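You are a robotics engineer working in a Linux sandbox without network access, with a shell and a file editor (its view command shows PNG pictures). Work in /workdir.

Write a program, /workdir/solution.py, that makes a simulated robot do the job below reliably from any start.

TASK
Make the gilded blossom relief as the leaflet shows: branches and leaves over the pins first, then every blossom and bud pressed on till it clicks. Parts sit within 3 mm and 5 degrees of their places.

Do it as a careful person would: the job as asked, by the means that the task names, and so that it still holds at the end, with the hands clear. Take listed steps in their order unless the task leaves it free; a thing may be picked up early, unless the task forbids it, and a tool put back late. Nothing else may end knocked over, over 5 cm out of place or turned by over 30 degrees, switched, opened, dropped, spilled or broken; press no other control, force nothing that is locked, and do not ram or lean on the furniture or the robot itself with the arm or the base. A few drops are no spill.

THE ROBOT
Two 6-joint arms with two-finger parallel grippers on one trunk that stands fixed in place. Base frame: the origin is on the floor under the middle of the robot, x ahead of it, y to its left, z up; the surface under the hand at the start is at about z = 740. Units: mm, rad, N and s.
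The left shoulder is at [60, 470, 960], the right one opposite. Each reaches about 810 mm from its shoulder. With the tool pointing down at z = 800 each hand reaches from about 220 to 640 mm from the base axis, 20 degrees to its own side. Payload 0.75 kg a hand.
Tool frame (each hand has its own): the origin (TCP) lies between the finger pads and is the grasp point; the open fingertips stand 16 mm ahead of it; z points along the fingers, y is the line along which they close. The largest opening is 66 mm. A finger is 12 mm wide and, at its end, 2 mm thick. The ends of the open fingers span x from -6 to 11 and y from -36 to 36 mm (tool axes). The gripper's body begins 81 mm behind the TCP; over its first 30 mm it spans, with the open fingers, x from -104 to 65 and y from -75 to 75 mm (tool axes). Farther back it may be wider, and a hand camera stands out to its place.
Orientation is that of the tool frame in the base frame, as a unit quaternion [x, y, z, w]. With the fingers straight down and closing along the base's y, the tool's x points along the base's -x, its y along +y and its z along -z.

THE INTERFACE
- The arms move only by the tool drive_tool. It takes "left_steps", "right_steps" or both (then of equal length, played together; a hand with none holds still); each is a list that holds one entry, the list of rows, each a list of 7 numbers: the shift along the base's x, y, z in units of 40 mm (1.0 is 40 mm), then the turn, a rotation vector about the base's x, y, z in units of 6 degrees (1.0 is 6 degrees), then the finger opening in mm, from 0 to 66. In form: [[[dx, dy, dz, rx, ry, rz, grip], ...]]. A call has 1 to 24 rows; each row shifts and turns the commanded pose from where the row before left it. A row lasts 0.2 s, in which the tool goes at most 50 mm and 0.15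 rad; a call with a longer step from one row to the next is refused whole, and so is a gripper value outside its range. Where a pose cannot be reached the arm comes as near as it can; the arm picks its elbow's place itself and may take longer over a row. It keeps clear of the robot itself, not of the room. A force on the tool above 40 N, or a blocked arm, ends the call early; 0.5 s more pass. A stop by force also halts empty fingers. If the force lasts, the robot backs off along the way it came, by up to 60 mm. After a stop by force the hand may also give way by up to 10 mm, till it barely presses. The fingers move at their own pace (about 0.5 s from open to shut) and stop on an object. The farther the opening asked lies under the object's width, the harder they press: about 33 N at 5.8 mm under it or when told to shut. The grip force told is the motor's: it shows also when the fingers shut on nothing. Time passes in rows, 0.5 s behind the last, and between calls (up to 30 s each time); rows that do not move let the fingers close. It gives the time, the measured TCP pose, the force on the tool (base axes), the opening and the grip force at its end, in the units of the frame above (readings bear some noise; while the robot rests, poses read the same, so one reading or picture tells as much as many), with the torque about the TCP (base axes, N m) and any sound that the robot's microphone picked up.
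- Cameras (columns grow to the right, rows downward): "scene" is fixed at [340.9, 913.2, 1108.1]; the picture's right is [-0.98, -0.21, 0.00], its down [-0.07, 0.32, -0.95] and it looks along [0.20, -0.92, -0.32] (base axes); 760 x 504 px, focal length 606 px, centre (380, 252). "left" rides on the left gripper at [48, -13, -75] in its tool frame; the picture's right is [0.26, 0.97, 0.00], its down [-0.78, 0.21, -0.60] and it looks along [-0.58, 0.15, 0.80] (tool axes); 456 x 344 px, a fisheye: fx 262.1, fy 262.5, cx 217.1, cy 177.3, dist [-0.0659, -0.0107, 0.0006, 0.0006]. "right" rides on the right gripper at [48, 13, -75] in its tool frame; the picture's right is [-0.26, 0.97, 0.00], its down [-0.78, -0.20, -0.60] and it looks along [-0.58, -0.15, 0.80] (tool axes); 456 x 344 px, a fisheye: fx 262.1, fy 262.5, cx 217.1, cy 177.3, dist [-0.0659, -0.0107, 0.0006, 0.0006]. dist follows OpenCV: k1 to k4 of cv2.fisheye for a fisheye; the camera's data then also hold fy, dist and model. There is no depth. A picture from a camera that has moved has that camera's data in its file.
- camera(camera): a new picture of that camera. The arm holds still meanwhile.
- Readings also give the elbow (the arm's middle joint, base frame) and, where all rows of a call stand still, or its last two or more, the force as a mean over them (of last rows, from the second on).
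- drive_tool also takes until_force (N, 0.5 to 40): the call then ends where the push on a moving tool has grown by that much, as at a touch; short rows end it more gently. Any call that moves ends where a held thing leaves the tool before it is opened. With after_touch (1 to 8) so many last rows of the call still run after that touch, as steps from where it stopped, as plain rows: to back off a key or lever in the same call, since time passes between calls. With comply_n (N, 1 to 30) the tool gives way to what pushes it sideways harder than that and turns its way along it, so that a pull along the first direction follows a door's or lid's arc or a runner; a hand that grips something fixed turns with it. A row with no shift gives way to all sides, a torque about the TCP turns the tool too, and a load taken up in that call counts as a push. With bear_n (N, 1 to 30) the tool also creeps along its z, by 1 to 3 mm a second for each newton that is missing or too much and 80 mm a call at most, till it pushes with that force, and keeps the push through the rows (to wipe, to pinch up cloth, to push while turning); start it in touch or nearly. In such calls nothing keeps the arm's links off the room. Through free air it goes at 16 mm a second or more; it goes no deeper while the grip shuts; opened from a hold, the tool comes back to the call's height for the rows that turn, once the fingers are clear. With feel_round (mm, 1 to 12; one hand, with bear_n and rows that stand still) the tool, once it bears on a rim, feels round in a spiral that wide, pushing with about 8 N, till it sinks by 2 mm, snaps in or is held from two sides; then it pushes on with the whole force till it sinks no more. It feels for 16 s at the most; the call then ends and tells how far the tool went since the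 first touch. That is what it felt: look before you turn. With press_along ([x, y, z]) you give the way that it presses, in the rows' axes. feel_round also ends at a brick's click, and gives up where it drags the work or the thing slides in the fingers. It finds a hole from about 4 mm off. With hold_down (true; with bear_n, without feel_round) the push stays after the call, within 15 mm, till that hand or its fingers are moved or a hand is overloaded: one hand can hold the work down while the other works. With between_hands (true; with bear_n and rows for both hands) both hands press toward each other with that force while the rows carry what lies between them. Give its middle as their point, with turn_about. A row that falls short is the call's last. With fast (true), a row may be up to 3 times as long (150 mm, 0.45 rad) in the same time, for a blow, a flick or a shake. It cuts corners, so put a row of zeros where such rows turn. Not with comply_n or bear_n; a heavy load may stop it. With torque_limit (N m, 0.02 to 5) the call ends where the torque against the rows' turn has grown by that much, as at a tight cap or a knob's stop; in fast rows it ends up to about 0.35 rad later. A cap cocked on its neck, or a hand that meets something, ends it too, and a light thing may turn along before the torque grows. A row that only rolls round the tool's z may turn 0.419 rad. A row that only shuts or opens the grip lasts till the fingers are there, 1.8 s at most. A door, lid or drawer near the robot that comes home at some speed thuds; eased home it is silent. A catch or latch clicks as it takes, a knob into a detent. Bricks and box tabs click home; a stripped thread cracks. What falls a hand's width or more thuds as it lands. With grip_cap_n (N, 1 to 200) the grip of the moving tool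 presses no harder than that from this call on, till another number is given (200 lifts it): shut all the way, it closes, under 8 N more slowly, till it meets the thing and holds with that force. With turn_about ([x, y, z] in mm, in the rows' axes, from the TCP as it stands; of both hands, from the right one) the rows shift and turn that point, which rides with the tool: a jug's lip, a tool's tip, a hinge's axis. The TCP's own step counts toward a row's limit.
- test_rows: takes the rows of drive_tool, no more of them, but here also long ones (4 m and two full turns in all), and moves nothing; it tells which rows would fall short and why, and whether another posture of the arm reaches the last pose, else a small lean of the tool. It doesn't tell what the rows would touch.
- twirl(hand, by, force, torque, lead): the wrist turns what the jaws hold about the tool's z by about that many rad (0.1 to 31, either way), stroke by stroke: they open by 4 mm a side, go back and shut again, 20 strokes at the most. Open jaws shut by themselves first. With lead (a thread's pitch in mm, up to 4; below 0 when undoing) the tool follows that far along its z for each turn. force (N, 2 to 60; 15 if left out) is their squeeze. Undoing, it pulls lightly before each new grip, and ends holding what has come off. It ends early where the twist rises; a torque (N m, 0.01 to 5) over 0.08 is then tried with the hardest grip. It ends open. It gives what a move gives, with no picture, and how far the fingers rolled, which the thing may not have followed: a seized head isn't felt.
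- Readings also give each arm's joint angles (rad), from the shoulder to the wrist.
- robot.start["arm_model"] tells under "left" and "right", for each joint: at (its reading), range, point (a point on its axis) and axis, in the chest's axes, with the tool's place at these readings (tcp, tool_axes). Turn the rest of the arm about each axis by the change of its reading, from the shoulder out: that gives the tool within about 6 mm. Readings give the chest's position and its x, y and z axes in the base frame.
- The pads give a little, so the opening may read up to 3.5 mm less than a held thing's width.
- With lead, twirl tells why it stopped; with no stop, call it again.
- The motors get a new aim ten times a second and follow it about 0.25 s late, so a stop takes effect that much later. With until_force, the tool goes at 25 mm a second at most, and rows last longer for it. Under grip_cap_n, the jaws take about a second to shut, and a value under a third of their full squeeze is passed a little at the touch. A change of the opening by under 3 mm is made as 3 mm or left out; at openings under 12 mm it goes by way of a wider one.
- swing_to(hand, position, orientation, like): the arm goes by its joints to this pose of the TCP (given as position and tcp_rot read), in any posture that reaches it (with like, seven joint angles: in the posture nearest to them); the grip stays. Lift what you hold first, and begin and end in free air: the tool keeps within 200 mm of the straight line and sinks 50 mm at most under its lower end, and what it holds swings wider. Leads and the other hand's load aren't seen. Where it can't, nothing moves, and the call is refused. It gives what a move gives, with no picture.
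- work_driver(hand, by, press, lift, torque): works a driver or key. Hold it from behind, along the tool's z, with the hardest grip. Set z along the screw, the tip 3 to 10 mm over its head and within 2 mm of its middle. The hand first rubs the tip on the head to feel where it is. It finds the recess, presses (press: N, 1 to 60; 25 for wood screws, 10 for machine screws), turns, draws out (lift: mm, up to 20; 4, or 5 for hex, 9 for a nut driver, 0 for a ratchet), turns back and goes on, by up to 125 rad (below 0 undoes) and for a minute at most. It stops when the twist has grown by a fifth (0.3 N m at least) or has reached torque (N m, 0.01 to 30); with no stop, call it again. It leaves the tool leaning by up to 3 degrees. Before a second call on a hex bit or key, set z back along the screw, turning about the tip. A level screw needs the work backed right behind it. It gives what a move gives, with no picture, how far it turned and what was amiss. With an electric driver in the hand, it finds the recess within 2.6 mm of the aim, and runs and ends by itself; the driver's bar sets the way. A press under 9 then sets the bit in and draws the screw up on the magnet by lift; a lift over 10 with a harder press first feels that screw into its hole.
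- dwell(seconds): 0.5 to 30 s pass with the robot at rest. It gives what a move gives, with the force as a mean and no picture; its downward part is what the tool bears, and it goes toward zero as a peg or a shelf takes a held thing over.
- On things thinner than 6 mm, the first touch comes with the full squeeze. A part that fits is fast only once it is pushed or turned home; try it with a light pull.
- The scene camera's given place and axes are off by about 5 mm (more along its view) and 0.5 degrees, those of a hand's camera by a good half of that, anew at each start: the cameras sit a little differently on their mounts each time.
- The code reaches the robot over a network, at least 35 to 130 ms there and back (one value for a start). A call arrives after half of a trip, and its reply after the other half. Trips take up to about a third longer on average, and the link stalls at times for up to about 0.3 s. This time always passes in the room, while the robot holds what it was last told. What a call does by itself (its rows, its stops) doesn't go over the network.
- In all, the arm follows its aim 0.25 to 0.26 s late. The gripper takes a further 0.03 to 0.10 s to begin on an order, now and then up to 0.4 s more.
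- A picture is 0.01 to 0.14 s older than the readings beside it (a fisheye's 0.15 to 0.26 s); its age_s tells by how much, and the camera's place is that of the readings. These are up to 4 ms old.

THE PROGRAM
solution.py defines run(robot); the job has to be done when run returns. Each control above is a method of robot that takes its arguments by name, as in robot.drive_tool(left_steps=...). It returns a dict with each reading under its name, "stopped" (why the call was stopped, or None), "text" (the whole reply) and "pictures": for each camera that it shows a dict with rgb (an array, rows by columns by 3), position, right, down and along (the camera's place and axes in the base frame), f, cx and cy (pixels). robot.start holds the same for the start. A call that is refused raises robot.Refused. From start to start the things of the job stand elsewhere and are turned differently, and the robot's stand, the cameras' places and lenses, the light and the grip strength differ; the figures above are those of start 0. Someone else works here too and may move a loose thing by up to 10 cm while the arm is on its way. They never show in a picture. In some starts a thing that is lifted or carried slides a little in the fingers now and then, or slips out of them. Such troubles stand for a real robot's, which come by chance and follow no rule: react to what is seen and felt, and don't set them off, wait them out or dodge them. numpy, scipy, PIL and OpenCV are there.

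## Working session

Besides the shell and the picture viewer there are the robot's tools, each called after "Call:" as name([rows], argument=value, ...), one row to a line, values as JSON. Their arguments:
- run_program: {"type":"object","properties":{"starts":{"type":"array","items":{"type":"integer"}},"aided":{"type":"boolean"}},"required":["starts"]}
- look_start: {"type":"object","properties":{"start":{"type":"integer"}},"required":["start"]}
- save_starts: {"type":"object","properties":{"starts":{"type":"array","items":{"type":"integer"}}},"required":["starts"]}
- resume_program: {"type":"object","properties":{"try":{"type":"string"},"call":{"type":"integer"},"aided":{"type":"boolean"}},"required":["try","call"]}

Start 0 reads:
clock: 0.0
left_position: [285.4, 40.5, 1072.0]
left_tcp_rot: [0.002, 1.0, 0.008, -0.005]
left_wrist_force: [-0.1, -0.8, -0.2]
left_ft_torque: [0.01, -0.01, -0.01]
left_width: 65.9
left_grip_force: 0.1
left_joint angles: [1.087, 0.513, 0.0, 0.789, 0.002, 1.857, 1.082]
left_elbow: [152.9, 294.1, 1192.1]
right_position: [330.0, -306.5, 984.2]
right_tcp_rot: [-0.001, 1.0, -0.003, -0.006]
right_wrist_force: [-0.2, -0.1, 0.9]
right_ft_torque: [-0.03, 0.01, 0.0]
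right_width: 65.9
right_grip_force: 0.1
right_joint angles: [0.543, -0.099, 0.0, 1.943, 0.002, 1.314, 0.539]
right_elbow: [84.9, -454.9, 1263.9]
chest position: [0.1, -0.1, 960.0]
chest axes: [[1.0, 0.0, 0.0], [0.0, 1.0, 0.0], [0.0, 0.0, 1.0]]
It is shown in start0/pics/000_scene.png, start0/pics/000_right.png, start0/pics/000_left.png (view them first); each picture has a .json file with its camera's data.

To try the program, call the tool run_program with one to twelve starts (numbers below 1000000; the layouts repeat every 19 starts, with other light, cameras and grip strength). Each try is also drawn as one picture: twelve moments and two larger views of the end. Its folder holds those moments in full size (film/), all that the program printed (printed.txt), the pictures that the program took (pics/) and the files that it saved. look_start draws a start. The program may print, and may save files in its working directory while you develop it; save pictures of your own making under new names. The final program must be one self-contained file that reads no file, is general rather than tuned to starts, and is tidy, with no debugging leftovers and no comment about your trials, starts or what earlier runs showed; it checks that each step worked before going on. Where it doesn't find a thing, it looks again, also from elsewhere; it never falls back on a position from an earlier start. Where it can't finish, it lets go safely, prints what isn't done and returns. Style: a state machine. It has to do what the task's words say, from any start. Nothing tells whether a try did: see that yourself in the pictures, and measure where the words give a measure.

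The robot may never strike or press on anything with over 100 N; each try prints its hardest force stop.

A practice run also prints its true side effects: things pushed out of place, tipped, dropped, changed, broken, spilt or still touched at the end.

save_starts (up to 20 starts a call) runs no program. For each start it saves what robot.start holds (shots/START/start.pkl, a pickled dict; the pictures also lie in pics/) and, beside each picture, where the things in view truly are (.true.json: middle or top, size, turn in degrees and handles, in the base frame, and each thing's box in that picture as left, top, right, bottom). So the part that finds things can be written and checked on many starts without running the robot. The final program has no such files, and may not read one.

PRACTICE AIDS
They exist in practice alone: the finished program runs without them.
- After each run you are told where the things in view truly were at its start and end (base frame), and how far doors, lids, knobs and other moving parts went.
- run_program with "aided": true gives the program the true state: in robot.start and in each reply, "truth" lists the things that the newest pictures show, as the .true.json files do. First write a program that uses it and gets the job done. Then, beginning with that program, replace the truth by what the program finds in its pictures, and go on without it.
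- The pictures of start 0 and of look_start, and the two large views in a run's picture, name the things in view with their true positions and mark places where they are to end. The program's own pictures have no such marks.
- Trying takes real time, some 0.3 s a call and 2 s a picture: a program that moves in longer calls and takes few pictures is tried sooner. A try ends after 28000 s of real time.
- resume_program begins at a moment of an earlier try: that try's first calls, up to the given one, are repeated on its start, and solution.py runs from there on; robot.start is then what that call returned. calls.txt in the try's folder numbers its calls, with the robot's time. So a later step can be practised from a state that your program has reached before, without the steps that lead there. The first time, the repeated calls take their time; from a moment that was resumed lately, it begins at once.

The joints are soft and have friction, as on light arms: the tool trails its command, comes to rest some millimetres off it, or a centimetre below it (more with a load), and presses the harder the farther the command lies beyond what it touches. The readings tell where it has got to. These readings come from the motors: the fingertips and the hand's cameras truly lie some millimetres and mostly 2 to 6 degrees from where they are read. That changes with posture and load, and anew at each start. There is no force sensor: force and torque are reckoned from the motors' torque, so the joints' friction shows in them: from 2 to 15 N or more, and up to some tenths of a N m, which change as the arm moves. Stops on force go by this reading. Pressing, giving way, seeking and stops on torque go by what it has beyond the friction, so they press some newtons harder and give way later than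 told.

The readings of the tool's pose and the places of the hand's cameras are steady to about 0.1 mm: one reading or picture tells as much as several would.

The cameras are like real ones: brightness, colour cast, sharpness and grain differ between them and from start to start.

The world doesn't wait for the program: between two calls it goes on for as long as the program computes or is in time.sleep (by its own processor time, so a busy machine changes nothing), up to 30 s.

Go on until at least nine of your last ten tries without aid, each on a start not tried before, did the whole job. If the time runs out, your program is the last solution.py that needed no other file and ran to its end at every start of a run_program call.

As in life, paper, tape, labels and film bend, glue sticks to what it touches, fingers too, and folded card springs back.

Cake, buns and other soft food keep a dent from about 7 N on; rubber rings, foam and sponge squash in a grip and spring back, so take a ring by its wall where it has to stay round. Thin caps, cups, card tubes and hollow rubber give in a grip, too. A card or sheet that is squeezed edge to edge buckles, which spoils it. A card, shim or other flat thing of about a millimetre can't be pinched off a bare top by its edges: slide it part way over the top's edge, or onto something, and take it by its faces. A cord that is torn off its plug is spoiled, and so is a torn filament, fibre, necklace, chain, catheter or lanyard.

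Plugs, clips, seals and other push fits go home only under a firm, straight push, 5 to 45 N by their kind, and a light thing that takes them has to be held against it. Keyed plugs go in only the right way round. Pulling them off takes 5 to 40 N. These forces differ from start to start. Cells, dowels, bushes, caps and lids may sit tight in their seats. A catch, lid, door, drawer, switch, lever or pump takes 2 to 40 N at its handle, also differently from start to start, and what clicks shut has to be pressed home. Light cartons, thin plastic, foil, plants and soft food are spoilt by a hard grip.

```bash
cd /workdir; ls -laR . | head -50; for f in start0/pics/*.json; do echo $f; cat $f; echo; done; nproc; free -g; python3 -c "import cv2, scipy, numpy; print(cv2.__version__, scipy.__version__, numpy.__version__)"
```

```text
.:
total 16
drwxr-xr-x  4 agent agent 4096 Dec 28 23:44 .
drwxr-xr-x 22 root  root  4096 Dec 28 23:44 ..
drwxr-xr-x  2 agent agent 4096 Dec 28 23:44 pics
drwxr-xr-x  3 agent agent 4096 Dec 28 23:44 start0

./pics:
total 8
drwxr-xr-x 2 agent agent 4096 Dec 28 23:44 .
drwxr-xr-x 4 agent agent 4096 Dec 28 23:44 ..

./start0:
total 12
drwxr-xr-x 3 agent agent 4096 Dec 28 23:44 .
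drwxr-xr-x 4 agent agent 4096 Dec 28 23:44 ..
drwxr-xr-x 2 agent agent 4096 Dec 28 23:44 pics

./start0/pics:
total 992
drwxr-xr-x 2 agent agent   4096 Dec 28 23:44 .
drwxr-xr-x 3 agent agent   4096 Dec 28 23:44 ..
-rw-r--r-- 1 agent agent    269 Jan  1  1970 000_left.json
-rw-r--r-- 1 agent agent 252048 Jan  1  1970 000_left.png
-rw-r--r-- 1 agent agent    276 Jan  1  1970 000_right.json
-rw-r--r-- 1 agent agent 225877 Jan  1  1970 000_right.png
-rw-r--r-- 1 agent agent    197 Jan  1  1970 000_scene.json
-rw-r--r-- 1 agent agent 509171 Jan  1  1970 000_scene.png
start0/pics/000_left.json
{"position": [237.7, 27.0, 1145.8], "right": [-0.2504, 0.968, 0.0174], "down": [0.7819, 0.1915, 0.5931], "along": [0.5709, 0.162, -0.8049], "f": 262.1, "cx": 217.1, "cy": 177.3, "fy": 262.5, "dist": [-0.0659, -0.0107, 0.0006, 0.0006], "model": "fisheye", "age_s": 0.23}
start0/pics/000_right.json
{"position": [282.7, -294.0, 1058.9], "right": [0.2542, 0.9671, -0.0086], "down": [0.7832, -0.2006, 0.5885], "along": [0.5674, -0.1564, -0.8084], "f": 262.1, "cx": 217.1, "cy": 177.3, "fy": 262.5, "dist": [-0.0659, -0.0107, 0.0006, 0.0006], "model": "fisheye", "age_s": 0.249}
start0/pics/000_scene.json
{"position": [340.9, 913.2, 1108.1], "right": [-0.9774, -0.2115, 0.0], "down": [-0.0684, 0.3159, -0.9463], "along": [0.2001, -0.9249, -0.3232], "f": 605.8, "cx": 380.0, "cy": 252.0, "age_s": 0.038}
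2
               total        used        free      shared  buff/cache   available
Mem:               3           0           3           0           0           3
Swap:              0           0           0
4.12.0 1.16.1 2.3.5
```

View /workdir/start0/pics/000_scene.png

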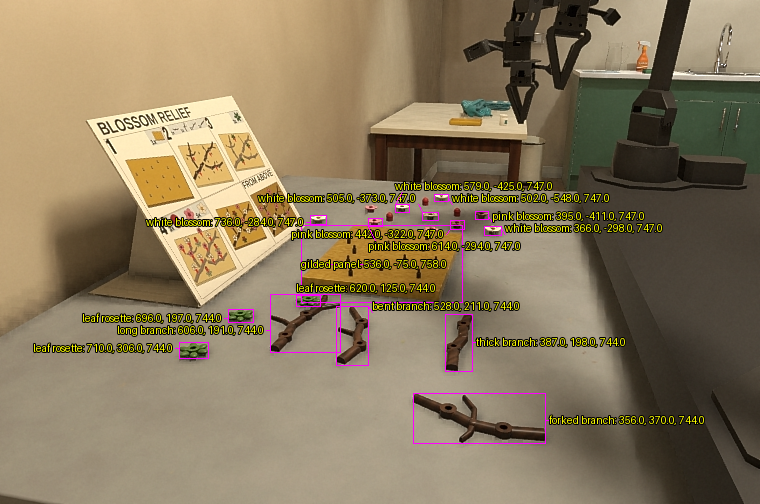

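View /workdir/start0/pics/000_right.png

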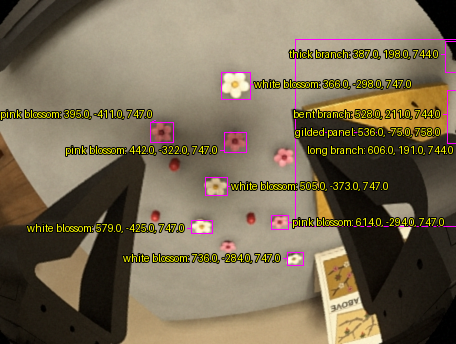

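View /workdir/start0/pics/000_left.png

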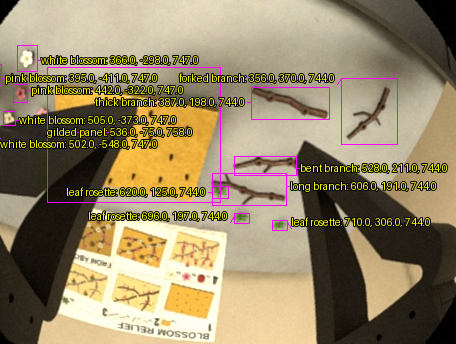

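Call:
save_starts(starts=[0,1,2,3,4,5,6,7,8,9,10,11,12,13,14,15,16,17,18])

```text
shots/0: start.pkl, pics/000_scene.true.json, pics/000_right.true.json, pics/000_left.true.json
shots/1: start.pkl, pics/000_scene.true.json, pics/000_right.true.json, pics/000_left.true.json
shots/2: start.pkl, pics/000_scene.true.json, pics/000_right.true.json, pics/000_left.true.json
shots/3: start.pkl, pics/000_scene.true.json, pics/000_right.true.json, pics/000_left.true.json
shots/4: start.pkl, pics/000_scene.true.json, pics/000_right.true.json, pics/000_left.true.json
shots/5: start.pkl, pics/000_scene.true.json, pics/000_right.true.json, pics/000_left.true.json
shots/6: start.pkl, pics/000_scene.true.json, pics/000_right.true.json, pics/000_left.true.json
shots/7: start.pkl, pics/000_scene.true.json, pics/000_right.true.json, pics/000_left.true.json
shots/8: start.pkl, pics/000_scene.true.json, pics/000_right.true.json, pics/000_left.true.json
shots/9: start.pkl, pics/000_scene.true.json, pics/000_right.true.json, pics/000_left.true.json
shots/10: start.pkl, pics/000_scene.true.json, pics/000_right.true.json, pics/000_left.true.json
shots/11: start.pkl, pics/000_scene.true.json, pics/000_right.true.json, pics/000_left.true.json
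shots/12: start.pkl, pics/000_scene.true.json, pics/000_right.true.json, pics/000_left.true.json
shots/13: start.pkl, pics/000_scene.true.json, pics/000_right.true.json, pics/000_left.true.json
shots/14: start.pkl, pics/000_scene.true.json, pics/000_right.true.json, pics/000_left.true.json
shots/15: start.pkl, pics/000_scene.true.json, pics/000_right.true.json, pics/000_left.true.json
shots/16: start.pkl, pics/000_scene.true.json, pics/000_right.true.json, pics/000_left.true.json
shots/17: start.pkl, pics/000_scene.true.json, pics/000_right.true.json, pics/000_left.true.json
shots/18: start.pkl, pics/000_scene.true.json, pics/000_right.true.json, pics/000_left.true.json
```

Call:
look_start(start=1)

```text
clock: 0.0
left_position: [332.8, 116.2, 987.4]
left_tcp_rot: [0.002, 1.0, 0.007, -0.005]
left_wrist_force: [-0.2, -0.1, 0.1]
left_ft_torque: [0.02, 0.0, 0.0]
left_width: 65.9
left_grip_force: 0.1
left_joint angles: [0.915, 0.328, 0.0, 1.37, 0.0, 1.461, 0.909]
left_elbow: [152.8, 349.0, 1225.1]
right_position: [308.4, -172.7, 1057.9]
right_tcp_rot: [-0.002, 1.0, -0.005, -0.004]
right_wrist_force: [-0.2, -0.8, -0.1]
right_ft_torque: [-0.02, -0.04, 0.02]
right_width: 65.9
right_grip_force: 0.1
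right_joint angles: [0.874, 0.103, 0.0, 1.45, 0.002, 1.602, 0.869]
right_elbow: [118.1, -401.1, 1251.9]
chest position: [0.1, -0.0, 960.1]
chest axes: [[1.0, 0.0004, 0.0], [-0.0004, 1.0, 0.0], [0.0, 0.0, 1.0]]
pictures: runs/002_start1/pics/000_scene.png, runs/002_start1/pics/000_right.png, runs/002_start1/pics/000_left.png
```

```bash
cd /workdir; ls -R shots/0 runs; for c in scene right left; do echo $c; cat shots/0/pics/000_$c.true.json; echo; done; python3 -c "
import pickle
d=pickle.load(open('shots/0/start.pkl','rb'))
for k,v in d.items():
    if k=='pictures':
        for c,p in v.items(): print(c,{a:(b.shape if hasattr(b,'shape') and a=='rgb' else b) for a,b in p.items()})
    else: print(k,repr(v))
"
```

```text
runs:
002_start1

runs/002_start1:
pics

runs/002_start1/pics:
000_left.json
000_left.png
000_right.json
000_right.png
000_scene.json
000_scene.png

shots/0:
pics
start.pkl

shots/0/pics:
000_left.json
000_left.png
000_left.true.json
000_right.json
000_right.png
000_right.true.json
000_scene.json
000_scene.png
000_scene.true.json
scene
{"time_s": 0.0, "things": [{"name": "gilded panel", "centre": [536.0, -75.0, 758.0], "size": [300.0, 220.0, 36.0], "yaw": -91.0, "tilt": 0, "foot_top_z": [740.0, 776.0], "box": [301, 225, 462, 302]}, {"name": "thick branch", "centre": [387.0, 198.0, 744.0], "size": [132.0, 91.0, 9.0], "yaw": -126.0, "tilt": 0, "foot_top_z": [740.0, 749.0], "box": [445, 314, 472, 371]}, {"name": "long branch", "centre": [606.0, 191.0, 744.0], "size": [145.0, 112.0, 9.0], "yaw": -132.0, "tilt": 0, "foot_top_z": [740.0, 749.0], "box": [270, 294, 340, 352]}, {"name": "forked branch", "centre": [356.0, 370.0, 744.0], "size": [78.0, 143.0, 9.0], "yaw": -98.0, "tilt": 0, "foot_top_z": [740.0, 749.0], "box": [413, 393, 545, 443]}, {"name": "bent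 branch", "centre": [528.0, 211.0, 744.0], "size": [154.0, 44.0, 9.0], "yaw": -83.0, "tilt": 0, "foot_top_z": [740.0, 749.0], "box": [336, 306, 368, 365]}, {"name": "leaf rosette", "centre": [620.0, 125.0, 744.0], "size": [37.0, 37.0, 8.0], "yaw": -111.0, "tilt": 0, "foot_top_z": [740.0, 749.0], "box": [296, 295, 320, 306]}, {"name": "leaf rosette", "centre": [696.0, 197.0, 744.0], "size": [37.0, 37.0, 8.0], "yaw": -66.0, "tilt": 0, "foot_top_z": [740.0, 748.0], "box": [228, 309, 253, 322]}, {"name": "leaf rosette", "centre": [710.0, 306.0, 744.0], "size": [37.0, 37.0, 8.0], "yaw": 0.0, "tilt": 0, "foot_top_z": [740.0, 748.0], "box": [179, 342, 208, 358]}, {"name": "white blossom", "centre": [366.0, -298.0, 747.0], "size": [33.0, 34.0, 14.0], "yaw": -85.0, "tilt": 0, "foot_top_z": [740.0, 754.0], "box": [484, 226, 501, 235]}, {"name": "white blossom", "centre": [505.0, -373.0, 747.0], "size": [33.0, 34.0, 14.0], "yaw": -57.0, "tilt": 0, "foot_top_z": [740.0, 754.0], "box": [422, 212, 438, 220]}, {"name": "white blossom", "centre": [579.0, -425.0, 747.0], "size": [33.0, 34.0, 14.0], "yaw": -44.0, "tilt": 0, "foot_top_z": [740.0, 754.0], "box": [395, 204, 409, 212]}, {"name": "white blossom", "centre": [502.0, -548.0, 747.0], "size": [33.0, 34.0, 14.0], "yaw": -11.0, "tilt": 0, "foot_top_z": [740.0, 754.0], "box": [434, 194, 448, 201]}, {"name": "white blossom", "centre": [736.0, -284.0, 747.0], "size": [33.0, 34.0, 14.0], "yaw": 12.0, "tilt": 0, "foot_top_z": [740.0, 754.0], "box": [310, 215, 326, 224]}, {"name": "pink blossom", "centre": [442.0, -322.0, 747.0], "size": [29.0, 29.0, 14.0], "yaw": 53.0, "tilt": 0, "foot_top_z": [740.0, 754.0], "box": [450, 220, 464, 229]}, {"name": "pink blossom", "centre": [395.0, -411.0, 747.0], "size": [29.0, 29.0, 14.0], "yaw": 94.0, "tilt":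 0, "foot_top_z": [740.0, 754.0], "box": [475, 211, 488, 219]}, {"name": "pink blossom", "centre": [614.0, -294.0, 747.0], "size": [29.0, 29.0, 14.0], "yaw": 122.0, "tilt": 0, "foot_top_z": [740.0, 754.0], "box": [368, 218, 382, 226]}]}
right
{"time_s": 0.0, "things": [{"name": "gilded panel", "centre": [536.0, -75.0, 758.0], "size": [300.0, 220.0, 36.0], "yaw": -91.0, "tilt": 0, "foot_top_z": [740.0, 776.0], "box": [295, 39, 458, 226]}, {"name": "thick branch", "centre": [387.0, 198.0, 744.0], "size": [132.0, 91.0, 9.0], "yaw": -126.0, "tilt": 0, "foot_top_z": [740.0, 749.0], "box": [445, 41, 469, 72]}, {"name": "long branch", "centre": [606.0, 191.0, 744.0], "size": [145.0, 112.0, 9.0], "yaw": -132.0, "tilt": 0, "foot_top_z": [740.0, 749.0], "box": [468, 140, 479, 153]}, {"name": "forked branch", "centre": [356.0, 370.0, 744.0], "size": [78.0, 143.0, 9.0], "yaw": -98.0, "tilt": 0, "foot_top_z": [740.0, 749.0]}, {"name": "bent branch", "centre": [528.0, 211.0, 744.0], "size": [154.0, 44.0, 9.0], "yaw": -83.0, "tilt": 0, "foot_top_z": [740.0, 749.0], "box": [447, 90, 483, 143]}, {"name": "leaf rosette", "centre": [620.0, 125.0, 744.0], "size": [37.0, 37.0, 8.0], "yaw": -111.0, "tilt": 0, "foot_top_z": [740.0, 749.0]}, {"name": "leaf rosette", "centre": [696.0, 197.0, 744.0], "size": [37.0, 37.0, 8.0], "yaw": -66.0, "tilt": 0, "foot_top_z": [740.0, 748.0]}, {"name": "leaf rosette", "centre": [710.0, 306.0, 744.0], "size": [37.0, 37.0, 8.0], "yaw": 0.0, "tilt": 0, "foot_top_z": [740.0, 748.0]}, {"name": "white blossom", "centre": [366.0, -298.0, 747.0], "size": [33.0, 34.0, 14.0], "yaw": -85.0, "tilt": 0, "foot_top_z": [740.0, 754.0], "box": [221, 72, 250, 99]}, {"name": "white blossom", "centre": [505.0, -373.0, 747.0], "size": [33.0, 34.0, 14.0], "yaw": -57.0, "tilt": 0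, "foot_top_z": [740.0, 754.0], "box": [205, 177, 227, 195]}, {"name": "white blossom", "centre": [579.0, -425.0, 747.0], "size": [33.0, 34.0, 14.0], "yaw": -44.0, "tilt": 0, "foot_top_z": [740.0, 754.0], "box": [191, 220, 212, 233]}, {"name": "white blossom", "centre": [502.0, -548.0, 747.0], "size": [33.0, 34.0, 14.0], "yaw": -11.0, "tilt": 0, "foot_top_z": [740.0, 754.0]}, {"name": "white blossom", "centre": [736.0, -284.0, 747.0], "size": [33.0, 34.0, 14.0], "yaw": 12.0, "tilt": 0, "foot_top_z": [740.0, 754.0], "box": [287, 252, 303, 265]}, {"name": "pink blossom", "centre": [442.0, -322.0, 747.0], "size": [29.0, 29.0, 14.0], "yaw": 53.0, "tilt": 0, "foot_top_z": [740.0, 754.0], "box": [224, 132, 246, 152]}, {"name": "pink blossom", "centre": [395.0, -411.0, 747.0], "size": [29.0, 29.0, 14.0], "yaw": 94.0, "tilt": 0, "foot_top_z": [740.0, 754.0], "box": [150, 122, 173, 142]}, {"name": "pink blossom", "centre": [614.0, -294.0, 747.0], "size": [29.0, 29.0, 14.0], "yaw": 122.0, "tilt": 0, "foot_top_z": [740.0, 754.0], "box": [271, 215, 288, 229]}]}
left
{"time_s": 0.0, "things": [{"name": "gilded panel", "centre": [536.0, -75.0, 758.0], "size": [300.0, 220.0, 36.0], "yaw": -91.0, "tilt": 0, "foot_top_z": [740.0, 776.0], "box": [47, 67, 220, 202]}, {"name": "thick branch", "centre": [387.0, 198.0, 744.0], "size": [132.0, 91.0, 9.0], "yaw": -126.0, "tilt": 0, "foot_top_z": [740.0, 749.0], "box": [251, 87, 329, 119]}, {"name": "long branch", "centre": [606.0, 191.0, 744.0], "size": [145.0, 112.0, 9.0], "yaw": -132.0, "tilt": 0, "foot_top_z": [740.0, 749.0], "box": [212, 173, 286, 205]}, {"name": "forked branch", "centre": [356.0, 370.0, 744.0], "size": [78.0, 143.0, 9.0], "yaw": -98.0, "tilt": 0, "foot_top_z": [740.0, 749.0], "box": [341, 78, 397, 144]}, {"name": "bent branch",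 "centre": [528.0, 211.0, 744.0], "size": [154.0, 44.0, 9.0], "yaw": -83.0, "tilt": 0, "foot_top_z": [740.0, 749.0], "box": [234, 156, 296, 175]}, {"name": "leaf rosette", "centre": [620.0, 125.0, 744.0], "size": [37.0, 37.0, 8.0], "yaw": -111.0, "tilt": 0, "foot_top_z": [740.0, 749.0], "box": [212, 186, 228, 198]}, {"name": "leaf rosette", "centre": [696.0, 197.0, 744.0], "size": [37.0, 37.0, 8.0], "yaw": -66.0, "tilt": 0, "foot_top_z": [740.0, 748.0], "box": [234, 213, 249, 223]}, {"name": "leaf rosette", "centre": [710.0, 306.0, 744.0], "size": [37.0, 37.0, 8.0], "yaw": 0.0, "tilt": 0, "foot_top_z": [740.0, 748.0], "box": [272, 220, 287, 230]}, {"name": "white blossom", "centre": [366.0, -298.0, 747.0], "size": [33.0, 34.0, 14.0], "yaw": -85.0, "tilt": 0, "foot_top_z": [740.0, 754.0], "box": [17, 45, 37, 71]}, {"name": "white blossom", "centre": [505.0, -373.0, 747.0], "size": [33.0, 34.0, 14.0], "yaw": -57.0, "tilt": 0, "foot_top_z": [740.0, 754.0], "box": [3, 111, 15, 125]}, {"name": "white blossom", "centre": [579.0, -425.0, 747.0], "size": [33.0, 34.0, 14.0], "yaw": -44.0, "tilt": 0, "foot_top_z": [740.0, 754.0]}, {"name": "white blossom", "centre": [502.0, -548.0, 747.0], "size": [33.0, 34.0, 14.0], "yaw": -11.0, "tilt": 0, "foot_top_z": [740.0, 754.0], "box": [-33, 106, -24, 122]}, {"name": "white blossom", "centre": [736.0, -284.0, 747.0], "size": [33.0, 34.0, 14.0], "yaw": 12.0, "tilt": 0, "foot_top_z": [740.0, 754.0]}, {"name": "pink blossom", "centre": [442.0, -322.0, 747.0], "size": [29.0, 29.0, 14.0], "yaw": 53.0, "tilt": 0, "foot_top_z": [740.0, 754.0], "box": [13, 84, 27, 102]}, {"name": "pink blossom", "centre": [395.0, -411.0, 747.0], "size": [29.0, 29.0, 14.0], "yaw": 94.0, "tilt": 0, "foot_top_z": [740.0, 754.0], "box": [-13, 64, 1, 85]}, {"name": "pink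 blossom", "centre": [614.0, -294.0, 747.0], "size": [29.0, 29.0, 14.0], "yaw": 122.0, "tilt": 0, "foot_top_z": [740.0, 754.0]}]}
stopped None
text 'clock: 0.0\nleft_position: [285.4, 40.5, 1072.0]\nleft_tcp_rot: [0.002, 1.0, 0.008, -0.005]\nleft_wrist_force: [-0.1, -0.8, -0.2]\nleft_ft_torque: [0.01, -0.01, -0.01]\nleft_width: 65.9\nleft_grip_force: 0.1\nleft_joint angles: [1.087, 0.513, 0.0, 0.789, 0.002, 1.857, 1.082]\nleft_elbow: [152.9, 294.1, 1192.1]\nright_position: [330.0, -306.5, 984.2]\nright_tcp_rot: [-0.001, 1.0, -0.003, -0.006]\nright_wrist_force: [-0.2, -0.1, 0.9]\nright_ft_torque: [-0.03, 0.01, 0.0]\nright_width: 65.9\nright_grip_force: 0.1\nright_joint angles: [0.543, -0.099, 0.0, 1.943, 0.002, 1.314, 0.539]\nright_elbow: [84.9, -454.9, 1263.9]\nchest position: [0.1, -0.1, 960.0]\nchest axes: [[1.0, 0.0, 0.0], [0.0, 1.0, 0.0], [0.0, 0.0, 1.0]]'
clock 0.0
left_position [285.4, 40.5, 1072.0]
left_tcp_rot [0.002, 1.0, 0.008, -0.005]
left_wrist_force [-0.1, -0.8, -0.2]
left_ft_torque [0.01, -0.01, -0.01]
left_width 65.9
left_grip_force 0.1
left_joint angles [1.087, 0.513, 0.0, 0.789, 0.002, 1.857, 1.082]
left_elbow [152.9, 294.1, 1192.1]
right_position [330.0, -306.5, 984.2]
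right_tcp_rot [-0.001, 1.0, -0.003, -0.006]
right_wrist_force [-0.2, -0.1, 0.9]
right_ft_torque [-0.03, 0.01, 0.0]
right_width 65.9
right_grip_force 0.1
right_joint angles [0.543, -0.099, 0.0, 1.943, 0.002, 1.314, 0.539]
right_elbow [84.9, -454.9, 1263.9]
chest position [0.1, -0.1, 960.0]
chest axes [[1.0, 0.0, 0.0], [0.0, 1.0, 0.0], [0.0, 0.0, 1.0]]
scene {'position': array([ 340.9,  913.2, 1108.1]), 'right': array([-0.9774, -0.2115,  0.    ]), 'down': array([-0.0684,  0.3159, -0.9463]), 'along': array([ 0.2001, -0.9249, -0.3232]), 'f': 605.8, 'cx': 380.0, 'cy': 252.0, 'age_s': 0.038, 'rgb': (504, 760, 3)}
right {'position': array([ 282.7, -294. , 1058.9]), 'right': array([ 0.2542,  0.9671, -0.0086]), 'down': array([ 0.7832, -0.2006,  0.5885]), 'along': array([ 0.5674, -0.1564, -0.8084]), 'f': 262.1, 'cx': 217.1, 'cy': 177.3, 'fy': 262.5, 'dist': array([-0.0659, -0.0107,  0.0006,  0.0006]), 'model': 'fisheye', 'age_s': 0.249, 'rgb': (344, 456, 3)}
left {'position': array([ 237.7,   27. , 1145.8]), 'right': array([-0.2504,  0.968 ,  0.0174]), 'down': array([0.7819, 0.1915, 0.5931]), 'along': array([ 0.5709,  0.162 , -0.8049]), 'f': 262.1, 'cx': 217.1, 'cy': 177.3, 'fy': 262.5, 'dist': array([-0.0659, -0.0107,  0.0006,  0.0006]), 'model': 'fisheye', 'age_s': 0.23, 'rgb': (344, 456, 3)}
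arm_model {'left': {'at': [1.08699, 0.51365, 0.0, 0.78871, 0.00105, 1.85738, 1.08123], 'range': [[-3.05433, 3.05433], [-1.81514, 1.22173], [0.0, 0.0], [0.03491, 3.10669], [-3.05433, 3.05433], [-1.8326, 2.19911], [-3.05433, 3.05433]], 'point': [[60.0, 470.0, -48.1], [60.0, 470.0, 0.0], [60.0, 470.0, 0.0], [152.7, 293.6, 232.0], [242.4, 122.9, 285.1], [287.2, 37.5, 311.6], [286.2, 39.2, 206.9]], 'axis': [[0.0, 0.0, -1.0], [0.8853, 0.4651, 0.0], [0.0, 0.0, 0.0], [0.8853, 0.4651, 0.0], [-0.4484, 0.8535, -0.2653], [0.8854, 0.4649, -0.001], [0.0093, -0.0155, 0.9998]], 'slides': [False, False, False, False, False, False, False], 'tcp': [285.4, 40.6, 111.9], 'tool_axes': [[-1.0, 0.0052, 0.0086], [0.0053, 0.9999, 0.0155], [-0.0085, 0.0155, -0.9998]]}, 'right': {'at': [0.54332, -0.09948, 0.0, 1.94185, 0.00157, 1.31353, 0.54], 'range': [[-3.05433, 3.05433], [-1.81514, 1.22173], [0.0, 0.0], [0.03491, 3.10669], [-3.05433, 3.05433], [-1.8326, 2.19911], [-3.05433, 3.05433]], 'point': [[60.0, -470.0, -48.0], [60.0, -470.0, 0.0], [60.0, -470.0, 0.0], [85.2, -454.8, 304.4], [250.2, -355.2, 250.8], [332.6, -305.4, 223.9], [331.2, -306.0, 119.2]], 'axis': [[0.0, 0.0, 1.0], [-0.517, 0.856, 0.0], [0.0, 0.0, 0.0], [-0.517, 0.856, 0.0], [0.8246, 0.498, -0.2683], [-0.5166, 0.8562, 0.0015], [-0.0131, -0.0061, -0.9999]], 'slides': [False, False, False, False, False, False, False], 'tcp': [330.1, -306.6, 24.2], 'tool_axes': [[-0.9999, -0.0022, 0.0123], [-0.0022, 1.0, -0.0061], [-0.0123, -0.0061, -0.9999]]}}
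```

View /workdir/runs/002_start1/pics/000_scene.png

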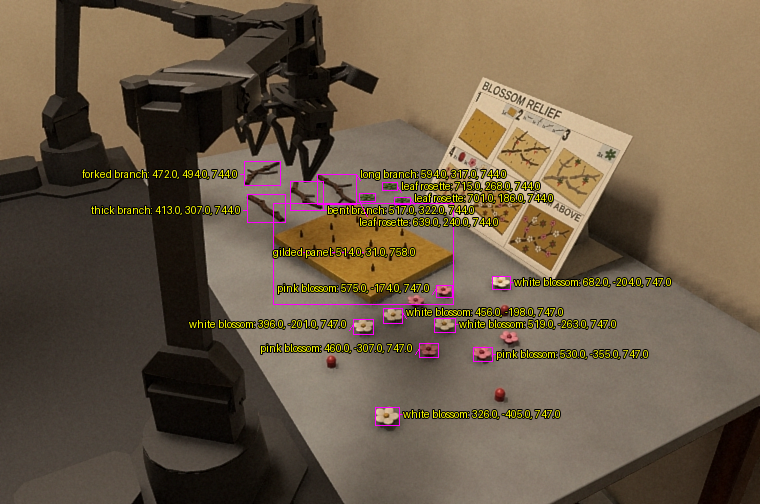

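View /workdir/shots/0/pics/000_scene.png

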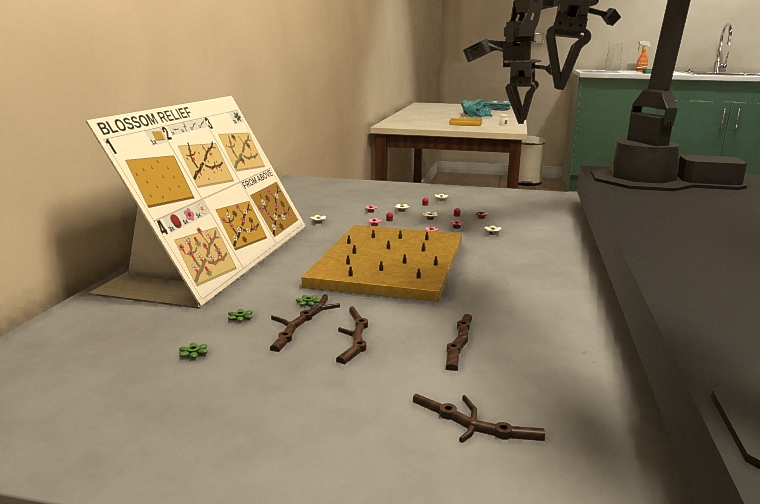

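```bash
cd /workdir; mkdir -p dev; python3 -c "
import cv2,numpy as np,json
for k in range(5):
    ims=[cv2.imread(f'shots/{i}/pics/000_scene.png') for i in range(k*4,min(19,k*4+4))]
    while len(ims)<4: ims.append(np.zeros_like(ims[0]))
    ims=[cv2.resize(i,(760,504)) for i in ims]
    cv2.imwrite(f'dev/m{k}.png',np.vstack([np.hstack(ims[:2]),np.hstack(ims[2:])]))
for i in range(19):
    t=json.load(open(f'shots/{i}/pics/000_scene.true.json'))['things']
    c=json.load(open(f'shots/{i}/pics/000_scene.json'))
    print(i,c['position'],c['f'],[(x['name'][:5],[int(v) for v in x['centre']],int(x['yaw'])) for x in t[:8]])
"
```

```text
0 [340.9, 913.2, 1108.1] 605.8 [('gilde', [536, -75, 758], -91), ('thick', [387, 198, 744], -126), ('long ', [606, 191, 744], -132), ('forke', [356, 370, 744], -98), ('bent ', [528, 211, 744], -83), ('leaf ', [620, 125, 744], -111), ('leaf ', [696, 197, 744], -66), ('leaf ', [710, 306, 744], 0)]
1 [-36.8, -1038.0, 1459.0] 692.4 [('gilde', [514, 31, 758], -76), ('thick', [413, 307, 744], -114), ('long ', [594, 317, 744], -124), ('forke', [472, 494, 744], -48), ('bent ', [517, 322, 744], -93), ('leaf ', [701, 186, 744], -89), ('leaf ', [639, 240, 744], -98), ('leaf ', [715, 268, 744], -63)]
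2 [194.8, -890.0, 1069.3] 692.4 [('gilde', [550, 16, 758], -92), ('thick', [382, 278, 744], -149), ('long ', [622, 291, 744], -122), ('forke', [441, 474, 744], -101), ('bent ', [510, 308, 744], -85), ('leaf ', [696, 214, 744], -89), ('leaf ', [686, 289, 744], -63), ('leaf ', [680, 388, 744], -32)]
3 [219.7, -1208.7, 1287.4] 692.4 [('gilde', [549, 2, 758], -90), ('thick', [470, 272, 744], -101), ('long ', [631, 319, 744], -113), ('forke', [503, 479, 744], -71), ('bent ', [404, 299, 744], -102), ('leaf ', [634, 207, 744], -76), ('leaf ', [729, 231, 744], -71), ('leaf ', [674, 308, 744], -75)]
4 [147.7, -807.9, 1171.7] 664.9 [('gilde', [496, 16, 758], -96), ('thick', [407, 276, 744], -118), ('long ', [623, 295, 744], -136), ('forke', [408, 445, 744], -94), ('bent ', [582, 341, 744], -101), ('leaf ', [660, 167, 744], -67), ('leaf ', [675, 239, 744], -73), ('leaf ', [709, 382, 744], -25)]
5 [152.6, -781.2, 1159.2] 622.3 [('gilde', [496, 37, 758], -83), ('thick', [438, 298, 744], -114), ('long ', [595, 317, 744], -124), ('forke', [489, 496, 744], -77), ('bent ', [527, 316, 744], -98), ('leaf ', [669, 215, 744], -109), ('leaf ', [664, 294, 744], -79), ('leaf ', [724, 319, 744], -68)]
6 [73.9, -821.3, 1158.4] 651.8 [('gilde', [524, 9, 758], -92), ('thick', [341, 263, 744], -97), ('long ', [600, 310, 744], -143), ('forke', [516, 468, 744], -90), ('bent ', [533, 282, 744], -84), ('leaf ', [663, 229, 744], -99), ('leaf ', [690, 295, 744], -65), ('leaf ', [671, 430, 744], -62)]
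7 [67.0, -743.6, 1161.4] 642.0 [('gilde', [495, 49, 758], -89), ('thick', [436, 299, 744], -121), ('long ', [595, 317, 744], -124), ('forke', [385, 481, 744], -89), ('bent ', [524, 327, 744], -112), ('leaf ', [677, 100, 744], -59), ('leaf ', [662, 250, 744], -88), ('leaf ', [695, 389, 744], -69)]
8 [-3.3, -1115.7, 1172.6] 692.4 [('gilde', [491, 0, 758], -93), ('thick', [329, 292, 744], -143), ('long ', [610, 270, 744], -144), ('forke', [469, 462, 744], -82), ('bent ', [476, 279, 744], -108), ('leaf ', [676, 185, 744], -78), ('leaf ', [707, 294, 744], -87), ('leaf ', [644, 376, 744], -64)]
9 [78.6, -785.8, 1163.4] 634.7 [('gilde', [494, 41, 758], -95), ('thick', [314, 287, 744], -86), ('long ', [641, 328, 744], -108), ('forke', [444, 441, 744], -90), ('bent ', [478, 300, 744], -103), ('leaf ', [678, 176, 744], -80), ('leaf ', [696, 241, 744], -37), ('leaf ', [728, 326, 744], -71)]
10 [29.8, -1150.2, 1171.2] 692.4 [('gilde', [506, 25, 758], -103), ('thick', [322, 291, 744], -107), ('long ', [621, 318, 744], -140), ('forke', [579, 472, 744], -72), ('bent ', [559, 303, 744], -110), ('leaf ', [712, 207, 744], -106), ('leaf ', [734, 280, 744], -56), ('leaf ', [776, 375, 744], -4)]
11 [345.6, -903.8, 1151.5] 604.0 [('gilde', [559, 9, 758], -88), ('thick', [307, 187, 744], -99), ('long ', [615, 318, 744], -145), ('forke', [599, 494, 744], -103), ('bent ', [434, 259, 744], -71), ('leaf ', [707, 215, 744], -93), ('leaf ', [554, 377, 744], -36), ('leaf ', [702, 360, 744], -31)]
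12 [139.6, -774.7, 1122.9] 682.6 [('gilde', [542, 21, 758], -92), ('thick', [396, 304, 744], -130), ('long ', [631, 309, 744], -115), ('forke', [594, 466, 744], -81), ('bent ', [512, 306, 744], -91), ('leaf ', [699, 138, 744], -87), ('leaf ', [760, 298, 744], -42), ('leaf ', [750, 387, 744], -57)]
13 [142.7, -1200.8, 1182.7] 692.4 [('gilde', [532, 11, 758], -87), ('thick', [301, 255, 744], -133), ('long ', [633, 343, 744], -97), ('forke', [355, 453, 744], -73), ('bent ', [494, 343, 744], -106), ('leaf ', [690, 172, 744], -71), ('leaf ', [711, 256, 744], -77), ('leaf ', [582, 250, 744], -13)]
14 [12.1, -730.8, 1269.0] 668.4 [('gilde', [493, 13, 758], -94), ('thick', [391, 280, 744], -111), ('long ', [586, 327, 744], -99), ('forke', [570, 452, 744], -86), ('bent ', [536, 294, 744], -72), ('leaf ', [655, 188, 744], -75), ('leaf ', [728, 256, 744], -54), ('leaf ', [727, 337, 744], -43)]
15 [289.5, -883.1, 1090.8] 631.3 [('gilde', [539, 13, 758], -88), ('thick', [327, 253, 744], -98), ('long ', [629, 347, 744], -98), ('forke', [379, 449, 744], -62), ('bent ', [484, 282, 744], -100), ('leaf ', [672, 208, 744], -73), ('leaf ', [725, 273, 744], -33), ('leaf ', [586, 253, 744], -50)]
16 [26.6, -733.2, 1226.8] 587.2 [('gilde', [505, 29, 758], -82), ('thick', [400, 293, 744], -112), ('long ', [646, 325, 744], -109), ('forke', [381, 477, 744], -88), ('bent ', [527, 294, 744], -93), ('leaf ', [678, 156, 744], -73), ('leaf ', [702, 255, 744], -90), ('leaf ', [735, 374, 744], -33)]
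17 [300.1, 955.8, 1122.4] 589.6 [('gilde', [554, 19, 758], -85), ('thick', [341, 248, 744], -106), ('long ', [613, 306, 744], -105), ('forke', [391, 416, 744], -66), ('bent ', [515, 297, 744], -94), ('leaf ', [695, 225, 744], -101), ('leaf ', [712, 287, 744], -76), ('leaf ', [741, 372, 744], -53)]
18 [53.2, -780.3, 1260.7] 572.4 [('gilde', [486, 1, 758], -87), ('thick', [412, 289, 744], -144), ('long ', [604, 288, 744], -132), ('forke', [376, 452, 744], -114), ('bent ', [565, 343, 744], -114), ('leaf ', [708, 176, 744], -115), ('leaf ', [695, 292, 744], -58), ('leaf ', [701, 392, 744], -79)]
```

View /workdir/dev/m0.png

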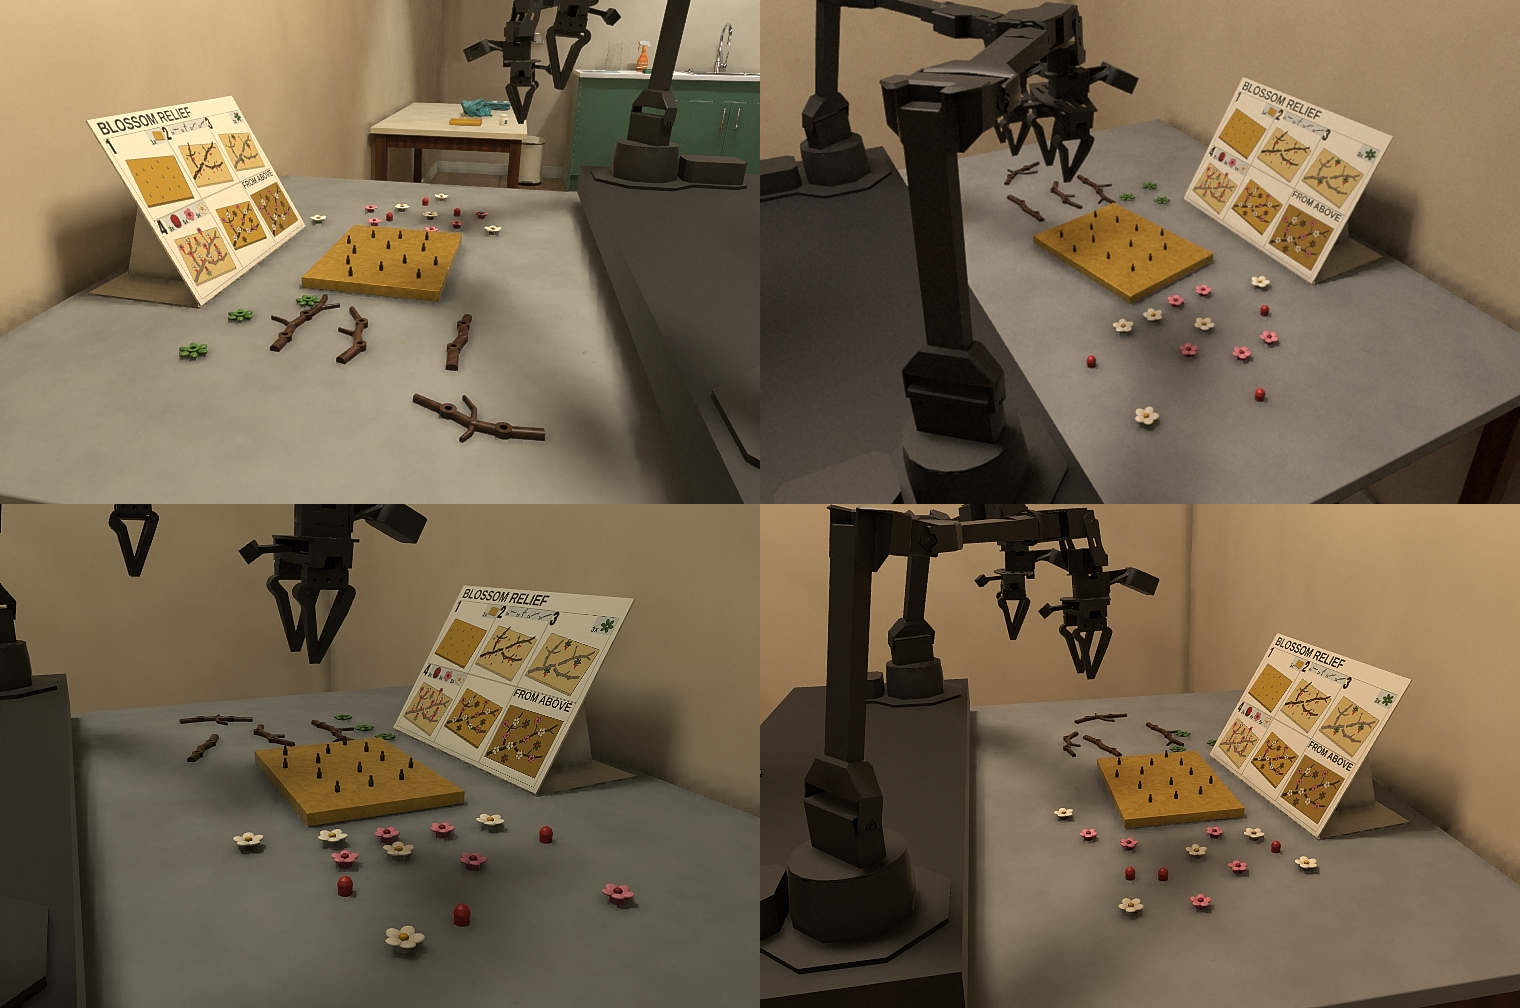

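View /workdir/dev/m1.png

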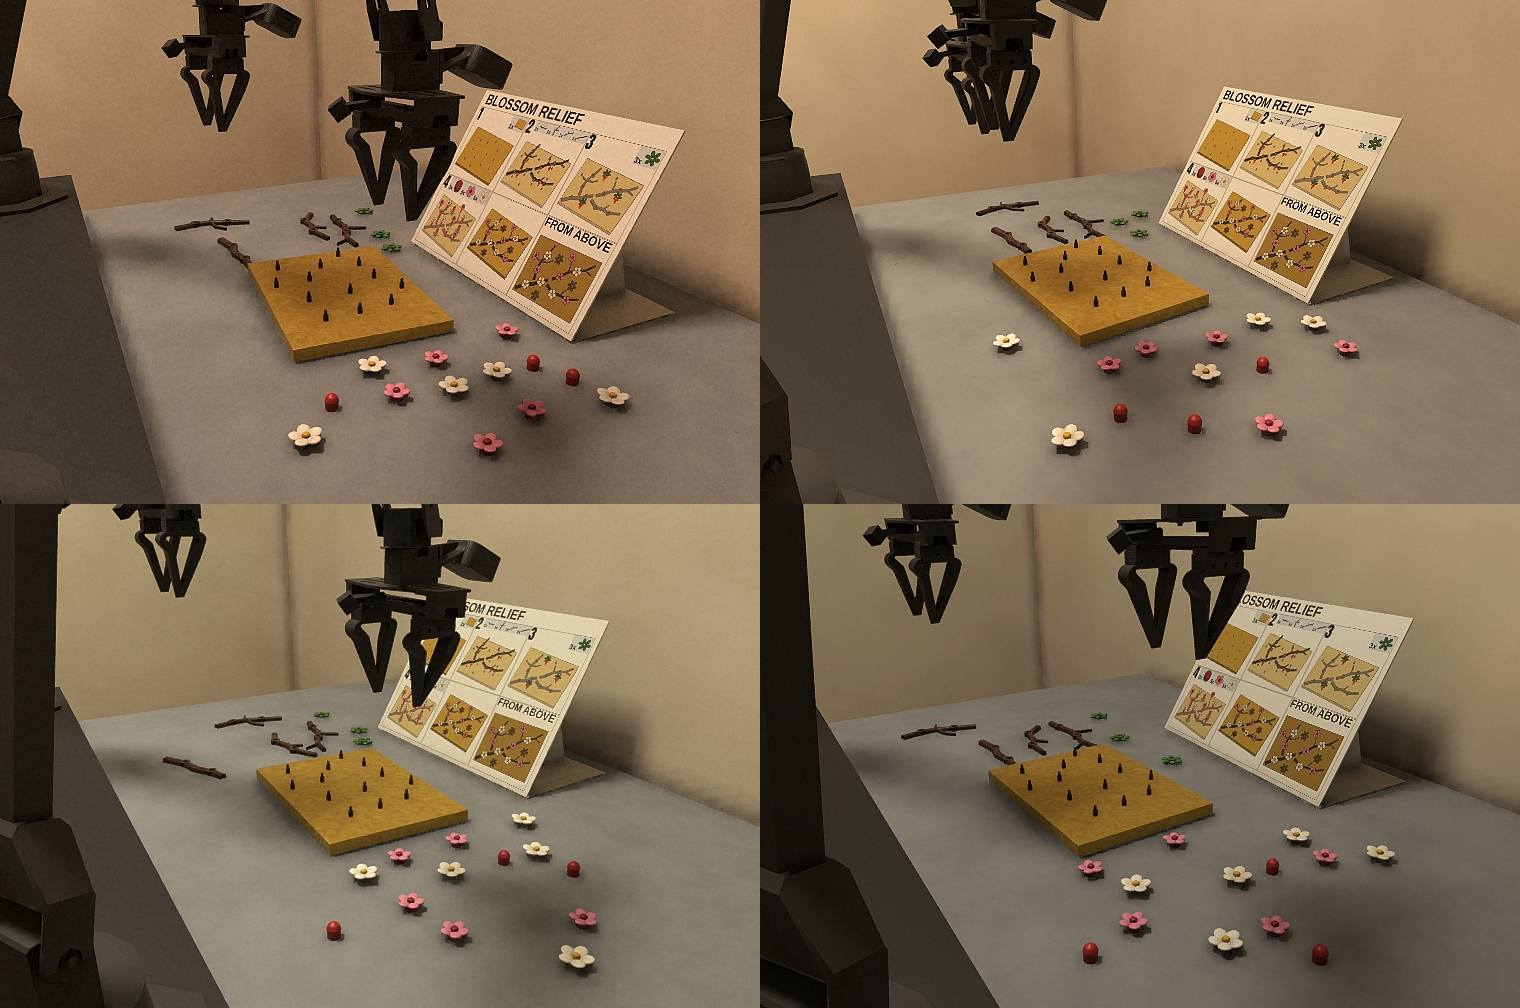

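```bash
cd /workdir; python3 -c "
import cv2,numpy as np,json
im=cv2.imread('shots/4/pics/000_scene.png')
cv2.imwrite('dev/a.png',cv2.resize(im[80:370,230:700],None,fx=3.2,fy=3.2,interpolation=cv2.INTER_CUBIC))
im=cv2.imread('shots/0/pics/000_scene.png')
cv2.imwrite('dev/b.png',cv2.resize(im[180:460,160:560],None,fx=3.5,fy=3.5,interpolation=cv2.INTER_CUBIC))
"

```

```text
(no output)
```

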